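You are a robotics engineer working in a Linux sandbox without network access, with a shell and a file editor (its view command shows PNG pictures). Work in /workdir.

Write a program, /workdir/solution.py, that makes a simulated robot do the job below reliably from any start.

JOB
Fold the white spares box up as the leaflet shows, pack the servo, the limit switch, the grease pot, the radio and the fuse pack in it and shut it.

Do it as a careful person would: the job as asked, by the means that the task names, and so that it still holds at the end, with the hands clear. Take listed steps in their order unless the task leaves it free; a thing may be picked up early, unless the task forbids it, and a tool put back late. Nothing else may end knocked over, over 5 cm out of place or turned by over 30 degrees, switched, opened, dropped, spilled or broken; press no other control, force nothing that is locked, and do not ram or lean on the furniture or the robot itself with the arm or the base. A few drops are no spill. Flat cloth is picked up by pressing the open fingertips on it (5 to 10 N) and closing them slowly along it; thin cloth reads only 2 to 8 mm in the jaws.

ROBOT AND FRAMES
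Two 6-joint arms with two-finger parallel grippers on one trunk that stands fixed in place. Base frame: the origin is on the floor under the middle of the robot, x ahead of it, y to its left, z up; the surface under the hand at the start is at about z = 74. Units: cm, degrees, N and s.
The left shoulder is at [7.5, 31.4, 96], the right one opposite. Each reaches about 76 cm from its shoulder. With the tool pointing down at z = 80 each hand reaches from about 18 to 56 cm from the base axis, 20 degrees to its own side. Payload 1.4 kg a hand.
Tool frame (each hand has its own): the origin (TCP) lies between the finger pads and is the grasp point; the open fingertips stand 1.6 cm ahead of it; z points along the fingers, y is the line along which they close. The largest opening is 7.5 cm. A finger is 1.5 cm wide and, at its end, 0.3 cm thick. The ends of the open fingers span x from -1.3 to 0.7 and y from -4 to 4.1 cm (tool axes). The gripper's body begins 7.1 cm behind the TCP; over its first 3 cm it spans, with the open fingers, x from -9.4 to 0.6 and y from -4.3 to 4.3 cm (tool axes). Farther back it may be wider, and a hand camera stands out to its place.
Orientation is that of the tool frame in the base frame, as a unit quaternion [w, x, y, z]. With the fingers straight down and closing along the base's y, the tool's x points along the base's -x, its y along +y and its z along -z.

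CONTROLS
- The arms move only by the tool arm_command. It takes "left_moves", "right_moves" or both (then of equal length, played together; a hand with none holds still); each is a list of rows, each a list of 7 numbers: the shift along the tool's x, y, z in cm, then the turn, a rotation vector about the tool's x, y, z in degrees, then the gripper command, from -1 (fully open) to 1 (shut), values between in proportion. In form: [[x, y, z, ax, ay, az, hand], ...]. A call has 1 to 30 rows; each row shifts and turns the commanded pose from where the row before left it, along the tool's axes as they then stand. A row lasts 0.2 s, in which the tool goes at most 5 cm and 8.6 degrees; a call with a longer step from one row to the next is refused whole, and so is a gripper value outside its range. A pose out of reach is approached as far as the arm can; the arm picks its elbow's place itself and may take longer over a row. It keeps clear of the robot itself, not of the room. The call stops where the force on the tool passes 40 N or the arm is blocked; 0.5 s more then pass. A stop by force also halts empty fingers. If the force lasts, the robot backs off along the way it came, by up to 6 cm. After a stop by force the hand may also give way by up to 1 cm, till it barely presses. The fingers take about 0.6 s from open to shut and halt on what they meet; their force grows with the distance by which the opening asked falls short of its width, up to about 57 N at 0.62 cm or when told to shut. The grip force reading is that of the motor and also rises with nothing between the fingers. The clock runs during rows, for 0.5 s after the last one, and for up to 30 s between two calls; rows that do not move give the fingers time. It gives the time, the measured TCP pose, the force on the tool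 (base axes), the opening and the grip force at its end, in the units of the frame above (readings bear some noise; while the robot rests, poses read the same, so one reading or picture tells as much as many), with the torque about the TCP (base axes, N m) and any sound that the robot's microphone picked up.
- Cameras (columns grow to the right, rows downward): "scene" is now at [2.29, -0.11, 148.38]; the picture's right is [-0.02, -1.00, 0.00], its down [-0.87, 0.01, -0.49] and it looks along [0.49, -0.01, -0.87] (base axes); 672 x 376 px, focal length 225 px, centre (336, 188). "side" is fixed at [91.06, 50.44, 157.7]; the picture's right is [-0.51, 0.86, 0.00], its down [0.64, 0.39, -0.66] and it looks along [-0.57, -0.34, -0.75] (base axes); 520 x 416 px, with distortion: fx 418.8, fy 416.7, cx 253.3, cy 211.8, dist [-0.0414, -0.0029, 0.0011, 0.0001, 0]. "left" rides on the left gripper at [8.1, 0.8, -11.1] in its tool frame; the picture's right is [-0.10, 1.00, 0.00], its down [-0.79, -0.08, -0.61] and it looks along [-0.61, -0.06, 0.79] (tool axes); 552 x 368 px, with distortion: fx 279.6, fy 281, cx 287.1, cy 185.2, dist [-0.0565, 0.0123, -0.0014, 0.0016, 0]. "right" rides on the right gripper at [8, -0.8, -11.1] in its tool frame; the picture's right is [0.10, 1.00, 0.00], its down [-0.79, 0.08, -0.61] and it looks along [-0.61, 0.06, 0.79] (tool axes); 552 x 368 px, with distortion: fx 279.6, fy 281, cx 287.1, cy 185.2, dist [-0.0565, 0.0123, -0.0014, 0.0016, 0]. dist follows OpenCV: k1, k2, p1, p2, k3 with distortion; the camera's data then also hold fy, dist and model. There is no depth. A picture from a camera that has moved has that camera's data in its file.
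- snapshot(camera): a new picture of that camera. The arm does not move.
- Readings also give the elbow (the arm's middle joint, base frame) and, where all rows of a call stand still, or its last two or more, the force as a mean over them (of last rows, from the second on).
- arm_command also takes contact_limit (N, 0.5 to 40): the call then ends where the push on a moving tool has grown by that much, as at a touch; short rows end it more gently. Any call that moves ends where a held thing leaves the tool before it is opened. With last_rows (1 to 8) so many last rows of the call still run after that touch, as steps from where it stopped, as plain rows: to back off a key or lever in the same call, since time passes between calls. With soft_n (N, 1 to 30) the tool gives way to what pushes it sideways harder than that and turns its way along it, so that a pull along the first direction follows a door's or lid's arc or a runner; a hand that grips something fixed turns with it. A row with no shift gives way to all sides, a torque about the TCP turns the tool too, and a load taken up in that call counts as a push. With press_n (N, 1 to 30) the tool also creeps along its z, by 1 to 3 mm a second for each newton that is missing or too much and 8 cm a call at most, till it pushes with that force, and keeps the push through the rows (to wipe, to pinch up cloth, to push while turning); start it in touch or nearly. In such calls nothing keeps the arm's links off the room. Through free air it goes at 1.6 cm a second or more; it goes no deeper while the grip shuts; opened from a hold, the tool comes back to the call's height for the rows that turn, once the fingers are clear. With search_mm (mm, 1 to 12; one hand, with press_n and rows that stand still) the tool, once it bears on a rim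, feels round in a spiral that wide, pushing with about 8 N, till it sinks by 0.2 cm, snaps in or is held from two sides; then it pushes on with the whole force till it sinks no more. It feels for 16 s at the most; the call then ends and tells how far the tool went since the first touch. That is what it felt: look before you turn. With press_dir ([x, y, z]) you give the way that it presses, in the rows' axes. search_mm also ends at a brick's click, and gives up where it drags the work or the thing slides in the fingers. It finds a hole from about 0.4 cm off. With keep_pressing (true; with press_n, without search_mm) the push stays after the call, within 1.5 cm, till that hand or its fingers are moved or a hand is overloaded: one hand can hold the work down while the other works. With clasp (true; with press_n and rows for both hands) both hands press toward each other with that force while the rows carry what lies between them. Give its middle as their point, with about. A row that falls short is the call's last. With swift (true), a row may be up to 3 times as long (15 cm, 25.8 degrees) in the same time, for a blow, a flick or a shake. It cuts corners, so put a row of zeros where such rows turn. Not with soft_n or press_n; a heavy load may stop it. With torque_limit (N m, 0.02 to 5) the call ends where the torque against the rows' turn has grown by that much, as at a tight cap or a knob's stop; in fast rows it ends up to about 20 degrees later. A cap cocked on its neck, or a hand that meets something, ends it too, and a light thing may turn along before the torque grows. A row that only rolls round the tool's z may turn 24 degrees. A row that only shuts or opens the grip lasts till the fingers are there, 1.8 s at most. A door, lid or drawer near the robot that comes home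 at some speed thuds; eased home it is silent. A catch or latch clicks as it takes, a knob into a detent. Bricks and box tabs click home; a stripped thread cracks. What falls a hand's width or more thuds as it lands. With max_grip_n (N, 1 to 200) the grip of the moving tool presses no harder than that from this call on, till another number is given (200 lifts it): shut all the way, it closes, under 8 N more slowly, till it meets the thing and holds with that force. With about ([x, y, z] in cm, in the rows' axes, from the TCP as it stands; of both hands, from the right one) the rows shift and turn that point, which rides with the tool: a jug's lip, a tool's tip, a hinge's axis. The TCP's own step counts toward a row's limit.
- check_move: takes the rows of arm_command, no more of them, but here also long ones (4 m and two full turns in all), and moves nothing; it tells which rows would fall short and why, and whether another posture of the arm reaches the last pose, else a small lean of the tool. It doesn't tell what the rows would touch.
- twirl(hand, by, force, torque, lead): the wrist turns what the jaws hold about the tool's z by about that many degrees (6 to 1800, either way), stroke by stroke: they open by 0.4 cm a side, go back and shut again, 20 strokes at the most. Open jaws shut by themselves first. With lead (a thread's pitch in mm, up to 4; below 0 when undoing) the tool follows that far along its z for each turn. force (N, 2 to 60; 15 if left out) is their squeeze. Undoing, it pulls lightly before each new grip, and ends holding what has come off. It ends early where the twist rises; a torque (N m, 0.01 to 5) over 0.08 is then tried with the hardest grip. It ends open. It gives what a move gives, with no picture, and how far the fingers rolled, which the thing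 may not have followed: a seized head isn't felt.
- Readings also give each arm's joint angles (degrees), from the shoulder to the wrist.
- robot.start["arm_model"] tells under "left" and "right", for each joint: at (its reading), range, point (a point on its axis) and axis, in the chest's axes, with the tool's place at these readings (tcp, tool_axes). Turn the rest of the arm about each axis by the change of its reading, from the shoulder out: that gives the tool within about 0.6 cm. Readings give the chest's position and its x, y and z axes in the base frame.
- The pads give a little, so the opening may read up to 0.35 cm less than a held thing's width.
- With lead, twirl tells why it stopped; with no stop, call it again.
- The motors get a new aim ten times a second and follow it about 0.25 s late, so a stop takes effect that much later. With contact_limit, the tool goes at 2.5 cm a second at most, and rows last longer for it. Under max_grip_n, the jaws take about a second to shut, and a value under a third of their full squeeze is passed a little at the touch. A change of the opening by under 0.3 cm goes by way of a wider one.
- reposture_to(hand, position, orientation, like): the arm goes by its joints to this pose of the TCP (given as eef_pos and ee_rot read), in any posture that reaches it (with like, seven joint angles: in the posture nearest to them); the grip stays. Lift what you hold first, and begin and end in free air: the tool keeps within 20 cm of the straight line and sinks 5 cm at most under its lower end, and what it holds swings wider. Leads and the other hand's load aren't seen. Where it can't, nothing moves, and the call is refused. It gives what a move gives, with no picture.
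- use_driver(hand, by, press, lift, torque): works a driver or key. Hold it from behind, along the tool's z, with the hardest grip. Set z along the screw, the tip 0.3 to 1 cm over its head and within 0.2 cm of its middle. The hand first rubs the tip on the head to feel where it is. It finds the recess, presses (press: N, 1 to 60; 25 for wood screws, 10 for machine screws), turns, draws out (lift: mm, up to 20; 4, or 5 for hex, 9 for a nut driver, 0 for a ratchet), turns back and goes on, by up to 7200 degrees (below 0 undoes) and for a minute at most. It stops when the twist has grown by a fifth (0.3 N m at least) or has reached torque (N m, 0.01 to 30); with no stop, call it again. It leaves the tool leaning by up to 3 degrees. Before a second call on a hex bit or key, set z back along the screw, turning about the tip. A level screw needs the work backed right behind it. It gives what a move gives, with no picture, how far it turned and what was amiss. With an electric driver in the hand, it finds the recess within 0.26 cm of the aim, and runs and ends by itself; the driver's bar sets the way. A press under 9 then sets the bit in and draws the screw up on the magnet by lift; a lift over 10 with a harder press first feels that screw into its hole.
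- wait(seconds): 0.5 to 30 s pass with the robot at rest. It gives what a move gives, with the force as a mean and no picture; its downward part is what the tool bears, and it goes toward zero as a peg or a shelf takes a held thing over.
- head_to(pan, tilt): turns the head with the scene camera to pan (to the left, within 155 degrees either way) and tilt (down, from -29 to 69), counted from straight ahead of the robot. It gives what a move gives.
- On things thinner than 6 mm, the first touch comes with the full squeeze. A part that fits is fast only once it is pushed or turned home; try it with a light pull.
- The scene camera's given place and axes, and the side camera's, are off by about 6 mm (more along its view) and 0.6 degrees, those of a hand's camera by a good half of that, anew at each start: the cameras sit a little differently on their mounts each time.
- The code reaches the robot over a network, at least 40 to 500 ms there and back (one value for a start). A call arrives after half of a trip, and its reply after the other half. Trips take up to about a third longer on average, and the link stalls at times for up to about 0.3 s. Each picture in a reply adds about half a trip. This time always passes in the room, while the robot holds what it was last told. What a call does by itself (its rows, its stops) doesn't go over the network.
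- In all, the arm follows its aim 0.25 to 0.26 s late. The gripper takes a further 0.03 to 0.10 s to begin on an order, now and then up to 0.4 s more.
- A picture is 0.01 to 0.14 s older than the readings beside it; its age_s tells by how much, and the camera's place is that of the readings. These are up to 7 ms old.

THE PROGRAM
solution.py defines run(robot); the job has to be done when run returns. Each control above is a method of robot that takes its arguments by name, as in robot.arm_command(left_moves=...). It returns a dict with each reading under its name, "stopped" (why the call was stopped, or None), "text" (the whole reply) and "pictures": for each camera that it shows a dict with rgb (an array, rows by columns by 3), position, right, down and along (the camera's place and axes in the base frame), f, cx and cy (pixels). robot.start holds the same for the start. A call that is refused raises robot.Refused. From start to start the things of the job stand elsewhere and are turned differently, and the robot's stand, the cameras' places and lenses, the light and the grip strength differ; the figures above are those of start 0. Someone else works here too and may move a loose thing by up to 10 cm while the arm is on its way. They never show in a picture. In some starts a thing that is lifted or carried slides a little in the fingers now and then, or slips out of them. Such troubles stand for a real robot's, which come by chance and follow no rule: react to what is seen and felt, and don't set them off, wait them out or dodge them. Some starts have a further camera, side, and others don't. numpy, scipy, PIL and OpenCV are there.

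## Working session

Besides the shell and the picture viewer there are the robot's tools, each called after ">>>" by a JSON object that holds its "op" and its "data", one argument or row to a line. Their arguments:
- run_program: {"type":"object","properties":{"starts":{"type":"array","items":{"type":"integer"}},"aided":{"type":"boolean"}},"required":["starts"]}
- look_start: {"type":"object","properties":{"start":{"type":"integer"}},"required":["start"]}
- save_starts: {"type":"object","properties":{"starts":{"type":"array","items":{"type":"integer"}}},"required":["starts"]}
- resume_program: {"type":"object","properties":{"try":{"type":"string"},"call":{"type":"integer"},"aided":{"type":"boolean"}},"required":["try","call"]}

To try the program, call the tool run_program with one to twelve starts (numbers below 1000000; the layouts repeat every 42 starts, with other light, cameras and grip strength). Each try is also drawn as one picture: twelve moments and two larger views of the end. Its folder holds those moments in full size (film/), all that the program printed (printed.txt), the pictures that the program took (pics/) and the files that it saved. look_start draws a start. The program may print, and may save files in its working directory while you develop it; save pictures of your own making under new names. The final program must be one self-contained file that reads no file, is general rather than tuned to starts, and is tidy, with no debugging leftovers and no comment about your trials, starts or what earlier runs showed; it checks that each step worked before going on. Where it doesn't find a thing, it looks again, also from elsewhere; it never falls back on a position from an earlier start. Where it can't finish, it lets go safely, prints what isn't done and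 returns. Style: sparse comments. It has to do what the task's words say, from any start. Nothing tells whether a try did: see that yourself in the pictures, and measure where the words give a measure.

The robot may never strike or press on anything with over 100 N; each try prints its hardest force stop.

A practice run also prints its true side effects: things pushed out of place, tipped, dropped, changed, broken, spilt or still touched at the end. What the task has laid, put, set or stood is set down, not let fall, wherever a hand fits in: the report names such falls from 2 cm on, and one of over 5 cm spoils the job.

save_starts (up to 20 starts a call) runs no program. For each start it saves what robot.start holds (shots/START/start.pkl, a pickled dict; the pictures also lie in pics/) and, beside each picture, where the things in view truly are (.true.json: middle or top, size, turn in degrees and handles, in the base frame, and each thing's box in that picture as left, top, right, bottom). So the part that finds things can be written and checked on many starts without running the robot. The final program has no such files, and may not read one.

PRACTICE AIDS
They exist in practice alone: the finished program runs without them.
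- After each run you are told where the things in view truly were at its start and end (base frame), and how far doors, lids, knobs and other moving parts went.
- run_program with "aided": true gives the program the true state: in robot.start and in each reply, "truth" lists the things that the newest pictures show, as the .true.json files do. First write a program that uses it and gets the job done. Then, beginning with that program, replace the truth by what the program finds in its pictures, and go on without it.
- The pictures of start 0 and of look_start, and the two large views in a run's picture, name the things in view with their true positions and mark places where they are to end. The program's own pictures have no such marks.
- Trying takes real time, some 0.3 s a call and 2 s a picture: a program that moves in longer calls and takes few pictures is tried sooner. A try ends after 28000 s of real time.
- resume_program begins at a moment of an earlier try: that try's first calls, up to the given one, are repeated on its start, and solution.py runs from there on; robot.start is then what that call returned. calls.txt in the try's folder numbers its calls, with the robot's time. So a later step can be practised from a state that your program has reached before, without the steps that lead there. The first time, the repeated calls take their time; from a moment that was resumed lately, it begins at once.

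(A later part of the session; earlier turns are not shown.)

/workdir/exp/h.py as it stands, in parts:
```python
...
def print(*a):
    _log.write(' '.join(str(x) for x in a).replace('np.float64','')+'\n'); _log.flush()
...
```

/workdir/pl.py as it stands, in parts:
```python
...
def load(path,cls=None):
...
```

```bash
cd /workdir; cat > ps3.py <<'E'
import re,glob,sys,collections
R=collections.defaultdict(list)
for d in sorted(glob.glob(f'runs/{sys.argv[1]}*')):
    for l in open(d+'/log.txt'):
        if l.startswith('RESULT'):
            _,tag,name,c,got=l.split(); seq=[]
            for t in open(d+'/trace.txt'):
                w=t.split()
                if int(w[0])>int(c):
                    if w[1].startswith('lift_off'): break
                    m=[m for m in re.finditer(r'\|\w p(\S+),\S+,(\S+) e(\S+) w(\S+) g(\S+) F\S+,(\S+)',t) if abs(float(m[2]))<6]
                    if m and w[1].startswith(('set_down','roll_to','prise')):
                        e=max(abs(float(x)) for x in m[0][3].split(','))
                        seq.append((w[2]+':' if w[2][0]!='|' else '')+f"{float(m[0][4]):.2f}g{m[0][5]}F{m[0][6]}"+('!' if 'STOP' in t else '')+('~' if e>1.8 else ''))
            R[tag].append((int(got),d[14:],name,c,seq))
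for tag in sorted(R):
    print(tag,sorted(r[0] for r in R[tag]))
    for r in sorted(R[tag]):
        if r[0]<int(sys.argv[2]): print('    ',*r[:4],*r[4][:7])
E
python3 ps3.py 077 13
```

```text
B [0, 3, 5, 6, 6, 8, 9, 12, 13, 15, 16, 19, 20, 23]
     0 13 side+ 96 6.17g0F8 5.24g10F25 4.14g0F25
     3 39 wing+ 57 6.41g9F11 6.41g9F27 6.36g14F25 4.53g0F33
     5 4 wing- 59 6.30g4F8 5.88g14F27 5.88g13F26 4.52g0F23
     6 12 side+ 136 6.24g3F11 6.19g16F26 6.19g15F27 4.35g0F28
     6 39 side- 135 6.37g6F9 5.86g13F26 5.82g11F25 4.46g0F16
     8 0 wing+ 45 6.39g9F10 6.36g16F26 6.32g15F28 4.45g0F37
     9 5 wing- 62 6.22g3F7 5.70g9F26 5.66g16F26 4.29g0F17
     12 0 side- 97 6.31g5F7 5.85g12F26 5.85g12F25 4.50g0F18
C [0, 1, 4, 6, 8, 9, 9, 13, 14, 15, 15, 15, 16, 19, 20]
     0 33 side- 138 6.23g2F10 6.19g15F27 6.18g16F26 5.18g0F8!
     1 12 wing+ 81 6.35g1F11 6.31g16F25 4.43g0F19
     4 2 side+ 114 6.42g4F7 5.80g12F25 5.56g12F25 4.86g10F26 4.64g0F26
     6 12 side- 154 6.22g3F9 5.95g12F26 5.93g15F25 5.85g16F25 4.56g0F21
     8 9 side+ 81 6.30g8F14 6.27g16F28 6.23g17F28 6.16g16F29 5.60g10F28 4.58g8F22 4.18g0F22
     9 16 side+ 105 6.30g2F10 5.22g8F27 5.11g15F28 5.09g17F27 4.75g12F26 4.71g10F27 4.60g0F22
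     9 33 wing+ 45 6.35g10F13 6.02g11F27 5.95g15F27 5.90g15F25 5.46g12F24 4.35g0F22
D [0, 0, 0, 0, 3, 5, 11, 12, 13, 15, 16, 18, 18, 20, 21]
     0 13 wing- 63 6.20g1F8 5.85g4F7!
     0 16 wing+ 55 6.30g0F1 4.23g0F-3~
     0 33 wing- 86 6.24g0F12 4.37g4F24 4.13g0F19
     0 4 side+ 106 6.19g0F10 4.55g7F24 4.49g13F35 4.49g13F25 4.16g0F25
     3 2 wing+ 55 6.16g0F6 5.11g5F23 5.00g14F22 4.99g10F25 4.09g0F24
     5 5 side+ 96 6.13g0F11 5.48g18F27 5.37g12F25 5.33g11F26 5.25g16F27 4.39g0F25
     11 15 wing- 65 6.22g1F7 4.78g13F27 4.61g14F24~ 4.57g11F22~ 4.49g8F20~ 3.95g0F17~
     12 0 flap 60 6.17g1F6 5.45g6F27 5.32g10F23 5.26g15F24 5.18g10F26 4.22g0F18
E [-1, 0, 0, 9, 12, 15, 16, 16, 18, 18, 18, 19, 20, 23]
     -1 4 wing+ 45 6.17g0F9 4.77g0F28
     0 2 wing- 72 6.16g0F9 5.97g7F11!
     0 39 side+ 116 6.13g0F12 5.80g1F3!~
     9 5 side- 115 6.24g1F6 5.36g6F26 5.22g11F24 4.28g0F13
     12 0 side+ 80 6.24g2F10 5.61g9F24 5.48g11F24 4.86g7F23
```

```bash
cd /workdir; cat > ps5.py <<'E'
import pickle,re,numpy as np
rows=pickle.load(open('/tmp/ps.pkl','rb')); D=[]
for r in rows:
    if not r[6].startswith('076') or r[8]>3 or r[1]<2.8 or r[0]=='roll': continue
    seq=[]
    for l in open(f'runs/{r[6]}/trace.txt'):
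        w=l.split()
        if int(w[0])>int(r[7]):
            if w[1].startswith('lift_off'): break
            m=[m for m in re.finditer(r'\|\w p(\S+),\S+,(\S+) e(\S+),\S+,(\S+) w(\S+) g(\S+) F(\S+),\S+,(\S+)',l) if abs(float(m[1]))<5]
            if m and w[1].startswith(('roll_to',)): seq.append([float(x) for x in m[0].groups()]+[float(w[2].rstrip('?'))])
    if len(seq)<2: continue
    S=np.array(seq); D.append((r[2],S[:,8].max(),S[:2,2].mean(),S[:2,6].mean(),S[:2,5].mean(),S[:2,7].mean(),S[0,4]-(6.25),S[1,4]-S[0,4],S[0,1],S[1,8],abs(r[3]),abs(r[5]),r[0]=='wing'))
D=np.array(D); names='rest max ex Fx g Fz slid0 dw1 z0 ang1 dir pitch wing'.split()
for i,n in enumerate(names): print(n,'%.2f'%np.corrcoef(D[:,0],D[:,i])[0,1],'fail %.2f ok %.2f sd %.2f'%(D[D[:,0]<8,i].mean(),D[D[:,0]>=8,i].mean(),D[:,i].std()))
print(len(D),(D[:,0]<8).sum())
E
python3 ps5.py
```

```text
rest 1.00 fail 1.31 ok 17.52 sd 8.97
max 0.98 fail 10.19 ok 38.93 sd 15.71
ex 0.13 fail -0.01 ok 0.19 sd 0.40
Fx 0.13 fail 1.83 ok 2.03 sd 1.09
g 0.27 fail 11.48 ok 12.34 sd 2.77
Fz 0.16 fail 26.06 ok 26.39 sd 1.03
slid0 0.29 fail -0.18 ok -0.10 sd 0.29
dw1 0.18 fail -0.09 ok -0.04 sd 0.11
z0 0.10 fail -0.49 ok -0.45 sd 0.25
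ang1 0.42 fail 7.54 ok 9.43 sd 2.70
dir 0.13 fail 66.89 ok 100.40 sd 62.84
pitch -0.26 fail 6.46 ok 2.35 sd 6.88
wing -0.10 fail 0.54 ok 0.41 sd 0.50
72 26
```

```bash
cd /workdir; cat src/items.py
```

```text
HOLD = np.array([(-6.9, -6.9), (6.9, 7.4)])  # the part of the floor that the wings and the flap leave free


def picking_ways(name, P, square=True):
    """Grips on a part that lies at P in the box frame. Square ones are fit for carrying it."""
    ways = []
    for twist, pitch in itertools.product(range(0, 360, 15), (-15, 0, 12, 24, 33, 41, 45, 50)):
        across = abs(sin(twist)) > 0.7 or name == 'grease pot'
        skew = 0 if name == 'grease pot' else abs(wrap(twist, 90))
        if square and (skew or pitch > 41) or name == 'radio' and abs(sin(twist)) < 0.4:
            continue
        grip = hand_pose(np.eye(4), (0, 0, 1.05 + 0.4 * (pitch > 45)), 1, 0, pitch, twist, at=vec(0.1, 0, 0.9 + 0.7 * (pitch > 45)))
        span = PARTS[name][2][int(across)]
        cost = abs(pitch) / 12 + skew / 8 + 2 * (across == (name == 'limit switch'))
        ways.append(Way(cost, [shift(0, 0, 3.5) @ P @ grip, P @ grip], OPEN if skew else min(span + 2.2, OPEN), [name],
                        grip=grip, span=span, kind=(pitch, across)))
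    return ways


def packing_ways(name, pick, packed, angles, end):
    """Places on the floor for a part in this grip. The pot goes in the middle, the others in the corners at that end."""
    ways, width = [], round(pick.span + 0.6, 1)
    cloud, finger = hand_cloud(width)
    middle = shift(0, 0.4 + 0.9 * end, 0)
    for yaw in range(0, 360, 30 if name == 'grease pot' else 90):
        turned = planar(0, 0, yaw, CARD)
        rim = apply(turned, outline(name))
        low, high = HOLD - (rim[:, :2].min(0), rim[:, :2].max(0))
        grid = np.array(list(itertools.product(*np.linspace(low, high, 21).T)))
        places = np.array([shift(u, v, 0) @ turned for u, v in grid])
        gap = gap_to(packed, spread(places, np.r_[outline(name), outline(name) / 2, apply(pick.grip, cloud[finger])]))
        if name == 'grease pot':
            cost = 1.5 * np.linalg.norm(grid - middle[:2, 3], axis=1)
        else:
            cost = 1.5 * (high[0] - np.abs(grid[:, 0]) + np.abs(grid[:, 1] - (high if end > 0 else low)[1]))
        cost += 8 * np.maximum(0.7 - gap, 0)
        tried = (Way(pick.cost + cost[i], [places[i] @ pick.grip, shift(0, 0, 7.5) @ places[i] @ pick.grip], width,
                     only=pick.arm, margin=0.3, pick=pick, place=places[i]) for i in np.argsort(cost)[:120] if gap[i] > 0.15)
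        ways += itertools.islice((way for way in tried if way.clear(angles)), 2)
    return ways


def stowed(name, P):
    """Whether a part at this pose of the box frame lies inside, out of the way of the wings and the flap."""
    body = apply(P, outline(name) * (*np.divide(PARTS[name][0][:2], PARTS[name][2]), 1))
    return (np.abs(body[:, :2] - (0, 0.5)) < (7.9, 8.2)).all()


class Packer(Folder):
    def __init__(self, robot):
        super().__init__(robot)
        self.packed = {}

    def overviews(self):
        """Pictures of the table, from the head and then from the hands."""
        self.park()
        yield self.picture()
        for k, arm in itertools.product(range(4), self.arms):
            x, y = (self.B[:2, 3], (40, 30 * arm.side), (55, 20 * arm.side), (50, 50 * arm.side))[k]
            heading = bearing(y - arm.chain.points[0, 1], x - arm.chain.points[0, 0])
            goal = hand_pose(np.eye(4), (x, y, TABLE + 18), 1, 0, 30, heading + 90)
            if arm.room(goal[None])[0] > 3:
                self.travel({arm: goal}, 12, OPEN)
                yield self.picture(arm)
                self.park(arm)

    def spot(self, name, wrong=()):
        """Searches the table and the box for a part, but not at the wrong places."""
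        areas = [(apply(self.B, middle), reach) for middle, reach in (((0, 0, 0), 60), ((0, 0, CARD), 12), ((0, 22, CARD), 14))]
        for picture in self.overviews():
            merit, P = max((sight_part(picture, name, *area, 0.3, wrong) for area in areas), key=lambda found: found[0])
            if merit > 0.52:
                return P
        raise Trouble(f'the {name} was not found')

    def close_look(self, arm, name, P):
        merit, P = sight_part(self.picture(arm), name, P[:3, 3], 12, 0.15)
        return P if merit > 0.55 else None

    def picks(self, name, square=True):
        """The grips on a part that are in reach, the best of each kind for each arm."""
        ways = [w for w in picking_ways(name, inv(self.B) @ self.loose[name], square) if w.clearance(self.angles) > 0.5]
        table = self.costs(ways, self.B[None], 3 if square else 0.5)[0]
        found = {}
        for j, k in zip(*np.unravel_index(np.argsort(table, None), table.shape)):
            if np.isfinite(table[j, k]) and (k, ways[j].kind) not in found:
                found[k, ways[j].kind] = Way(**{**vars(ways[j]), 'arm': self.arms[k], 'cost': table[j, k]})
        return list(found.values())

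    def grasp(self, name, pick):
        """Looks at the part from just above it and shuts the jaws on it. Tells whether they hold it."""
        arm, P = pick.arm, self.loose.pop(name)
        self.hover(arm, shift(0, 0, 3.5) @ P @ pick.grip, pick.width)
        seen = self.close_look(arm, name, P)
        if seen is None:
            return False
        turn = 0 if name == 'grease pot' else wrap(yaw_of(seen) - yaw_of(P), 180)
        self.loose[name] = seen = planar(*seen[:2, 3], yaw_of(P) + turn, P[2, 3])
        if apart(seen, P)[0] > 1.5 or abs(turn) > 12:
            return False
        self.go(arm, shift(0, 0, 2.2) @ seen @ pick.grip, speed=5)
        self.settle(arm, 0.2)
        if not self.go(arm, seen @ pick.grip, speed=4):
            self.settle(arm, 0.2)
            self.jaws(arm, 0, rest=6, max_grip_n=30)
            if arm.width > 1.4:
                return True
        self.let_go(arm, pick.width)
        return False

    def free_move(self, arm, name):
        """A short move for a held part, to a free place within easy reach."""
        P, rim = self.loose[name], apply(self.B, footprint(self.angles))

        def fitness(move):
            path = spread(np.array([shift(*s * move) @ P for s in (0.25, 0.5, 0.75, 1)]), outline(name))
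            free = min(self.part_gap(path, [name]).min(), np.linalg.norm(path[:, ::2, None] - rim, axis=-1).min(),
                       path[..., 0].min() - self.edge, path[..., 1].min() - self.bounds[0][1] + 5)
            free = min(free, Way(0, [inv(self.B) @ shift(*move) @ arm.goal], OPEN).clearance(self.angles))
            radius = np.linalg.norm((P[:3, 3] + move - arm.chain.points[0])[:2])
            return 20 * min(free, 1) + 2 * min(free, 4) + min(arm.room((shift(*move) @ arm.goal)[None])[0], 3) - abs(radius - 42)

        return max((r * vec(cos(a), sin(a), 0) for r in (2, 4, 8, 12) for a in range(0, 360, 20)), key=fitness)

    def draw_nearer(self, name):
        """Shifts a part that no square grip reaches."""
        picks = self.picks(name, False)
        if not picks:
            raise Trouble(f'the {name} is out of reach')
        arm = picks[0].arm
        if self.grasp(name, picks[0]):
            move, start = self.free_move(arm, name), arm.goal
            self.go(arm, *[shift(*(s * move + (0, 0, up))) @ start for s, up in ((0.15, 0.8), (1, 0.8), (1, 0))], speed=5, rest=2)
            self.let_go(arm, min(arm.width + 2, OPEN), 3.5)
            self.note_part(name, self.close_look(arm, name, shift(*move) @ self.loose[name]))
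            self.look(arm)

    def note_part(self, name, P):
        """Counts a part that was seen at P as packed or loose."""
        self.loose.pop(name, None)
        if P is not None and stowed(name, inv(self.B) @ P):
            self.packed[name] = inv(self.B) @ P
        elif P is not None:
            self.loose[name] = P

    def lower_in(self, way):
        """Lowers a held part to its place on the floor. Tells whether it got there."""
        arm, goal = way.arm, self.B @ way.poses[0]
        self.go(arm, shift(0, 0, 5.8) @ goal, speed=6)
        self.settle(arm, 0.2)
        for above in (2.8, 1.2, -0.1):
            if self.go(arm, shift(0, 0, above) @ goal, speed=4) or arm.width < 1.4:
                return False
            if arm.force[2] > 12:
                return (arm.now - goal)[2, 3] < 1.3
            if above > 2:
                self.settle(arm, 0.15)
        return True

    def take_stock(self, picture, reach):
        """Updates where the packed parts lie. Returns those that the picture shows."""
        sightings = {name: sight_part(picture, name, (self.B @ P)[:3, 3], reach, 0.2) for name, P in self.packed.items()}
        seen = {name: inv(self.B) @ P for name, (merit, P) in sightings.items() if merit > 0.8}
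        self.packed.update(seen)
        return seen

    def stow(self, name, way):
        """Carries the held part into the box and sets it down."""
        arm = way.arm
        del self.loose[name]
        arm.busy = True
        for _ in range(4):
            self.travel({arm: self.B @ way.poses[1]}, self.height() + 0.6)
            if arm.width < 1.4:
                break
            self.take_stock(self.look(arm).views[0].picture, 8)
            better = self.best(self.places_for(name, way.pick)) or way
            if apart(better.place, way.place)[0] > 0.8 or apart(better.place, way.place)[1] > 1:
                way = better
                self.travel({arm: self.B @ way.poses[1]}, self.height() + 0.6)
            if self.lower_in(way):
                break
        if arm.width > 1.4:
            self.jaws(arm, arm.width + 1.0, rest=3)
        self.go(arm, shift(0, 0, 7) @ arm.goal, speed=6)
        self.jaws(arm, OPEN, rest=2, max_grip_n=200)
        self.look(arm)
        self.note_part(name, self.close_look(arm, name, self.B @ way.place))
        arm.busy = False

    def places_for(self, name, pick):
        end = -1 if pick.arm is self.front_arm() else 1
        if name != 'grease pot' and sum(end * T[1, 3] > 2.5 for T in self.packed.values()) > 1:
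            end = -end
        return packing_ways(name, pick, self.packed, self.angles, end)

    def packing_way(self, name):
        """The best way to pick a part up and put it in, or None."""
        ways = [way for pick in self.picks(name) for way in self.places_for(name, pick)]
        goal = self.better_place([ways])[1] if ways and not self.best(ways) else None
        if goal is not None:
            self.slide_box(goal)
        return self.best(ways)

    def pack(self, name):
        wrong = []
        for _ in range(8):
            if name not in self.loose:
                self.note_part(name, self.spot(name, wrong))
            if name in self.packed:
                return
            before, way = self.loose[name], self.packing_way(name)
            if not way:
                self.draw_nearer(name)
            elif self.grasp(name, way.pick):
                self.stow(name, way)
            elif name not in self.loose:
                wrong.append(before[:2, 3])
            if name in self.packed:
                return
        raise Trouble(f'the {name} could not be packed')
```

```bash
cd /workdir; ls; wc -l src/*.py exp/*.py; cat b b2
```

```text
__pycache__
b
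b2
ed.py
ev.py
exp
fit0.py
fm.py
it0.py
it1.py
it2.py
it3.py
it4.py
it5.py
it6.py
it7.py
lg
lib0.py
lk.py
log.txt
mont.py
off.py
old
pics
pl.py
plansim.py
ps.py
ps2.py
ps3.py
ps4.py
ps5.py
runs
sd.py
shots
show
sm
solution.py
src
start0
t1.py
t2.py
t3.py
tk.py
tr
trace.txt
v
   194 src/base.py
   106 src/bench.py
    81 src/calib.py
   418 src/folds.py
   223 src/items.py
   122 src/job.py
   158 src/lid.py
   115 src/model.py
   282 src/motion.py
    87 src/parts.py
   121 src/plan.py
    53 src/scene.py
   189 src/track.py
    48 exp/e1.py
    27 exp/e10.py
    36 exp/e11.py
    36 exp/e12.py
    37 exp/e13.py
    27 exp/e14.py
    25 exp/e15.py
    25 exp/e16.py
    13 exp/e17.py
    12 exp/e18.py
    13 exp/e19.py
    43 exp/e2.py
    27 exp/e20.py
    13 exp/e21.py
    32 exp/e22.py
    42 exp/e23.py
    52 exp/e24.py
    39 exp/e25.py
    15 exp/e26.py
    11 exp/e27.py
     7 exp/e28.py
     7 exp/e29.py
    39 exp/e3.py
    13 exp/e30.py
    33 exp/e31.py
    51 exp/e32.py
    24 exp/e33.py
    11 exp/e34.py
    20 exp/e35.py
    34 exp/e36.py
    37 exp/e37.py
    28 exp/e38.py
    25 exp/e39.py
    23 exp/e4.py
    18 exp/e40.py
    16 exp/e41.py
    38 exp/e5.py
    34 exp/e6.py
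    31 exp/e7.py
    29 exp/e8.py
    25 exp/e9.py
    43 exp/flat.py
    49 exp/full.py
   115 exp/h.py
    29 exp/pr.py
    37 exp/util.py
  3538 total
#!/bin/bash
cd /workdir; out=""; for f in "$@"; do out="$out $f"; done; cat $out > solution.py; python3 -m py_compile solution.py
#!/bin/bash
cd /workdir; ./b src/{base,model,track,scene,motion,calib,bench,parts,plan,folds}.py src/items.py src/lid.py $(ls src/job.py 2>/dev/null) exp/h.py "$@"
```

```bash
cd /workdir; cat src/motion.py
```

```text
TIP = vec(0.2, 0, 1.52)
OPEN = 7.5
STIFFNESS = vec(470, 620, 450, 60, 24, 21)  # of the joints, in N cm a degree


def hand_pieces(width):
    """The corners of the hand's convex pieces in the tool frame: two fingers, body, camera and wrist."""
    w = width / 2
    finger = [(0.6, w, 1.6), (-0.3, w + 0.3, 1.6), (0.6, w + 1, -1.4), (-3.2, w + 0.6, -1.4), (-8.5, w + 1.6, -5.5),
              (0.6, w + 1.6, -5.5), (0.6, w, -7), (-8.5, w, -7)]
    halves = [[(-9.4, 5.2, -7.1), (0.6, 5.2, -7.1), (-9.4, 5.2, -10), (0.6, 5.2, -10), (-8, 3, -14), (-0.8, 3, -14)],
              [(0.6, 1.5, -12), (6, 2.6, -9), (10.3, 2.6, -10), (9, 2.6, -14)],
              [(-8, 3, -14), (-0.8, 3, -14), (-8, 4, -27), (-0.8, 4, -27)]]
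    mirror = vec(1, -1, 1)
    return [np.array(finger), finger * mirror] + [np.r_[half, half * mirror] for half in halves]


def hand_points(width):
    return np.concatenate(hand_pieces(width))


@functools.lru_cache(None)
def hand_cloud(width):
    """Points all over the hand, and which of them belong to the fingers."""
    clouds = []
    for corners in hand_pieces(width):
        P = np.concatenate([np.linspace(a, b, int(np.linalg.norm(b - a)) + 2) for a, b in itertools.combinations(corners, 2)])
        P = np.r_[corners, P]
        clouds.append(np.r_[corners, P[np.unique(np.floor(P / 2), axis=0, return_index=True)[1]]])
    cloud = np.concatenate(clouds)
    return cloud, np.arange(len(cloud)) < len(clouds[0]) + len(clouds[1])


def spread(poses, points):
    """The points carried by each of an array of poses."""
    return points @ np.swapaxes(poses[..., :3, :3], -1, -2) + poses[..., None, :3, 3]


def hand_pose(frame, tip, side, roll=0.0, pitch=0.0, twist=0.0, at=TIP):
    """A tool pose in some frame: the jaws close along its x and the camera is toward side times its y.

    roll leans the hand's body toward -x and pitch leans it toward the camera; twist turns it all about the upright.
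    """
    R = rot((0, 0, twist)) @ rot((0, -roll, 0)) @ rot((-side * pitch, 0, 0)) @ rot((0, 0, 90 * side)) @ rot((180, 0, 0))
    return frame @ pose(R, np.asarray(tip, float) - R @ at)


def reading(reply, hand):
    w, x, y, z = reply[hand + '_ee_rot']
    return pose(Rotation.from_quat([x, y, z, w]).as_matrix(), reply[hand + '_eef_pos'])


class Arm:
    """One arm. goal and now are true poses; aim and read are what the robot takes them for."""

    def __init__(self, hand, start):
        self.hand = hand
        self.side = 1 if hand == 'left' else -1
        self.chain = Chain(start['arm_model'][hand], pose(np.array(start['chest axes']).T, start['chest position']))
        self.offsets = np.zeros(6)
        self.mount_error = np.eye(4)
        self.update(start)
        self.start_afresh()
        self.opening = OPEN
        self.busy = False

    def update(self, reply):
        self.read = reading(reply, self.hand)
        self.joints = reply[self.hand + '_joint angles']
        self.q = np.array(self.joints)[self.chain.used]
        self.width = reply[self.hand + '_width']
        self.squeeze = reply[self.hand + '_gripper_force']
        self.force = np.array(reply[self.hand + '_wrist_force'])

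    def start_afresh(self):
        self.aim, self.goal, self.trim, self.load = self.read, self.now, np.zeros(3), np.zeros(2)
        self.unsure = True

    def correction(self, q, offsets):
        return self.chain.forward(q + offsets) @ inv(self.chain.forward(q))

    @property
    def now(self):
        return self.correction(self.q, self.offsets) @ self.read

    def command(self):
        """The aim that brings the hand to its goal while the two fingertips bear down with their load."""
        q = self.chain.inverse(self.goal)[0]
        _, points, axes = self.chain.frames(q)
        tips = apply(self.goal, TIP + np.outer((-1, 1), (0, self.opening / 2, 0)))
        torque = sum((np.cross(tip - points, (0, 0, load)) * axes).sum(1) for tip, load in zip(tips, self.load))
        return shift(*self.trim) @ self.correction(q, -self.offsets - torque / STIFFNESS) @ self.goal

    def rows(self, track):
        rows = []
        for self.goal, self.opening, self.load in track:
            step = inv(self.aim) @ self.command()
            move, turn = step[:3, 3], unrot(step[:3, :3])
            move = move * min(1, 4.95 / (np.linalg.norm(move) + 1e-9))
            turn = turn * min(1, 8.55 / (np.linalg.norm(turn) + 1e-9))
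            self.aim = self.aim @ pose(rot(turn), move)
            rows.append([float(x) for x in (*move, *turn, np.clip(1 - 2 * self.opening / OPEN, -1, 1))])
        return rows

    def balls(self):
        """Balls (x, y, z, radius) that fill the arm from shoulder to wrist."""
        joints = self.chain.frames(self.q + self.offsets)[1][1:5]
        return [(*p, 4.5) for a, b in zip(joints, joints[1:]) for p in np.linspace(a, b, 12)]

    def room(self, poses, width=OPEN):
        """For each pose, the degrees left to the nearest limit; below 0 where the robot's own body is in the way."""
        q, room = self.chain.inverse(poses)
        room = np.minimum(room, self.chain.hi[3] - q[..., 3] + self.offsets[3])
        P = spread(poses, hand_points(width))
        trunk = np.maximum(P[..., 0] - 16.5, P[..., 2] - 93).min(-1)
        shoulder = (np.linalg.norm(P[..., :2] - self.chain.points[0, :2], axis=-1) - 11).min(-1)
        return np.minimum(room, 4 * np.minimum(trunk, shoulder))

    def raised(self, T, height):
        """The pose lifted till all of the hand is above height; drawn in or tipped outward where the arm needs that."""
        inward = unit(np.r_[self.chain.points[0, :2] - T[:2, 3], 0])
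        best, least = None, np.inf
        for back, tip in itertools.product(range(0, 13, 2), range(0, 49, 4)):
            if back + tip / 4 < least:
                U = shift(*back * inward) @ turn_about(T[:3, 3], tip * np.cross((0, 0, 1), inward)) @ T
                U = shift(0, 0, max(0, TABLE + height - apply(U, hand_points(OPEN))[:, 2].min())) @ U
                room = self.room(np.array([blend(T, U, 0.5), U]))
                cost = back + tip / 4 + 10 * np.maximum((1, 2.9) - room, 0).sum()
                if cost < least:
                    best, least = U, cost
        return best


class Rig:
    """Both arms and the cameras."""

    def __init__(self, robot):
        self.robot = robot
        self.arms = [Arm(h, robot.start) for h in HANDS]
        self.scene_error = np.eye(4)
        self.heard = ''

    def other(self, arm):
        return self.arms[self.arms[0] is arm]

    def take(self, reply):
        for arm in self.arms:
            arm.update(reply)
        self.heard += reply.get('heard') or ''
        return reply

    def play(self, tracks, carrying=False, **options):
        """Runs lists of (true pose, opening, load), one entry a row. Returns why it ended early, or None."""
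        n = max(len(t) for t in tracks.values())
        tracks = {arm: t + [t[-1]] * (n - len(t)) for arm, t in tracks.items()}
        first, repeats = 0, 2
        while first < n:
            moves = {arm.hand + '_moves': arm.rows(track[first:first + 30]) for arm, track in tracks.items()}
            reply = self.take(self.robot.arm_command(**moves, **options))
            trouble = reply['stopped']
            for arm in self.arms:
                short = [line for line in reply['text'].split('\n') if line.startswith(arm.hand + ' hand')]
                if reply['stopped'] or short and (np.array(apart(arm.aim, arm.read)) > (2, 5)).any():
                    arm.start_afresh()
                    trouble = trouble or short[0]
                arm.unsure |= bool(short)
            lost = re.search(r'row (\d+).*held thing left', trouble or '')
            if trouble and (carrying or not lost):
                return trouble
            repeats -= bool(lost)
            first += int(lost.group(1)) - (repeats >= 0) if lost else 30
        return None

    def track(self, arm, goals, speed, width=None, rest=0, load=None):
        """Rows through the goals at speed cm a second, the opening going evenly to each (pose, opening)."""
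        rows, A, w = [], arm.goal, arm.opening if width is None else width
        for goal in goals:
            B, w1 = goal if isinstance(goal, tuple) else (goal, w)
            cm, degrees = apart(A, B)
            n = max(1, int(np.ceil(max(5 * cm / speed, degrees / min(7.5, speed)) - 0.05)))
            rows += [(blend(A, B, i / n), w + (w1 - w) * i / n) for i in range(1, n + 1)]
            A, w = B, w1
        rows += [(A, w)] * rest
        loads = np.linspace(arm.load, arm.load if load is None else load, len(rows) + 1)[1:]
        return [(*row, share) for row, share in zip(rows, loads)]

    def go(self, arm, *goals, speed=10.0, width=None, rest=0, load=None, **options):
        return self.play({arm: self.track(arm, goals, speed, width, rest, load)}, **options)

    def jaws(self, arm, width, rest=3, **options):
        return self.go(arm, width=width, rest=rest, **options)

    def settle(self, arm, within=0.12):
        """Trims the aim till the hand stands where it was sent."""
        gain, last = 0.9, np.zeros(3)
        for _ in range(3):
            miss = apply(arm.goal, TIP) - apply(arm.now, TIP)
            if np.abs(miss).max() < within:
                break
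            gain, last = gain * (0.45 if miss @ last < -0.4 * last @ last else 1), miss
            arm.trim = np.clip(arm.trim + gain * miss, -1.2, 1.2)
            self.go(arm, rest=1)

    def press(self, arm, load, gap=0.0):
        """Lowers the hand by the gap that is left, and makes its two fingertips bear down with these forces."""
        stopped = gap and self.go(arm, shift(0, 0, -gap - 0.15) @ arm.goal, speed=2.5)
        deeper = 0.02 * (sum(load) - max(arm.load.sum(), arm.force[2]))
        stopped = stopped or self.go(arm, shift(0, 0, -deeper) @ arm.goal, load=np.array(load, float), rest=3)
        for _ in range(3):
            if stopped or abs(self.sinking(arm)) < 0.14:
                break
            stopped = self.go(arm, shift(0, 0, -self.sinking(arm)) @ arm.goal, speed=2.5)
        return stopped

    def sinking(self, arm):
        """How much deeper a hand has to go to bear down with its load."""
        return float(np.clip((arm.load.sum() - arm.force[2]) / 22, -0.3, 0.3))

    def route(self, arm, goal, height, width):
        """Rows up to where all of the hand is above height, over by the joints, and down to the goal."""
        for extra in (0, 2, 4, 7):
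            A, B = arm.raised(arm.goal, height + extra), arm.raised(goal, height + extra)
            qa, qb = arm.chain.inverse(np.array([A, B]))[0]
            n = int(np.ceil(max(apart(A, B)[0] / 1.5, np.abs(qb - qa).max() / 3, 1)))
            way = [arm.chain.forward(qa + (qb - qa) * i / n) for i in range(1, n + 1)]
            if min(apply(T, hand_points(OPEN))[:, 2].min() for T in way) > TABLE + height - 1:
                break
        kept = [A]
        for T, after in zip(way, way[1:]):
            cm, degrees = apart(kept[-1], after)
            if cm > 4.2 or degrees > 7.5:
                kept.append(T)
        rows = self.track(arm, [A], 14)
        n = int(np.ceil(apart(B, goal)[0] / 2.2)) + 1
        way = kept[1:] + [blend(B, goal, 1 - (1 - i / n) ** 1.6) for i in range(n + 1)]
        return rows + [(T, arm.opening if width is None else width, np.zeros(2)) for T in way]

    def pin_aim(self, arm, goal=None):
        """Rows are steps from the commanded pose; after a stop this makes that pose known again, here or at a near goal."""
        arm.start_afresh()
        if goal is not None:
            arm.goal = goal
            arm.aim = arm.command()
        x, y, z, w = map(float, Rotation.from_matrix(arm.aim[:3, :3]).as_quat())
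        try:
            self.take(self.robot.reposture_to(hand=arm.hand, position=arm.aim[:3, 3].tolist(), orientation=[w, x, y, z],
                                              like=list(arm.joints)))
            arm.unsure = False
        except self.robot.Refused as e:
            print('REFUSED', e)
            arm.start_afresh()

    def travel(self, goals, height, width=None):
        """Takes each arm to its goal over everything that is lower than height."""
        for _ in range(3):
            for arm in goals:
                arm.trim = np.zeros(3)
                if arm.unsure:
                    self.pin_aim(arm)
            self.play({arm: self.route(arm, goal, height, width) for arm, goal in goals.items()})
            for arm, goal in goals.items():
                if arm.unsure and (np.array(apart(arm.now, goal)) < (5, 12)).all():
                    self.pin_aim(arm, goal)
            goals = {arm: goal for arm, goal in goals.items() if (np.array(apart(arm.now, goal)) > (1.8, 5)).any()}
            if not goals:
                return
            for arm in goals:
                arm.start_afresh()
        raise Trouble('a hand did not get where it was sent')

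    def picture(self, arm=None):
        """A picture from an arm's camera or else from the head's, with its pose corrected."""
        name = arm.hand if arm else 'scene'
        picture = Picture(self.robot.snapshot(camera=name)['pictures'][name])
        if arm:
            picture.T = arm.correction(arm.q, arm.offsets) @ picture.given @ arm.mount_error
        else:
            picture.T = picture.given @ self.scene_error
        picture.balls = [ball for other in self.arms if other is not arm for ball in other.balls()]
        return picture
```

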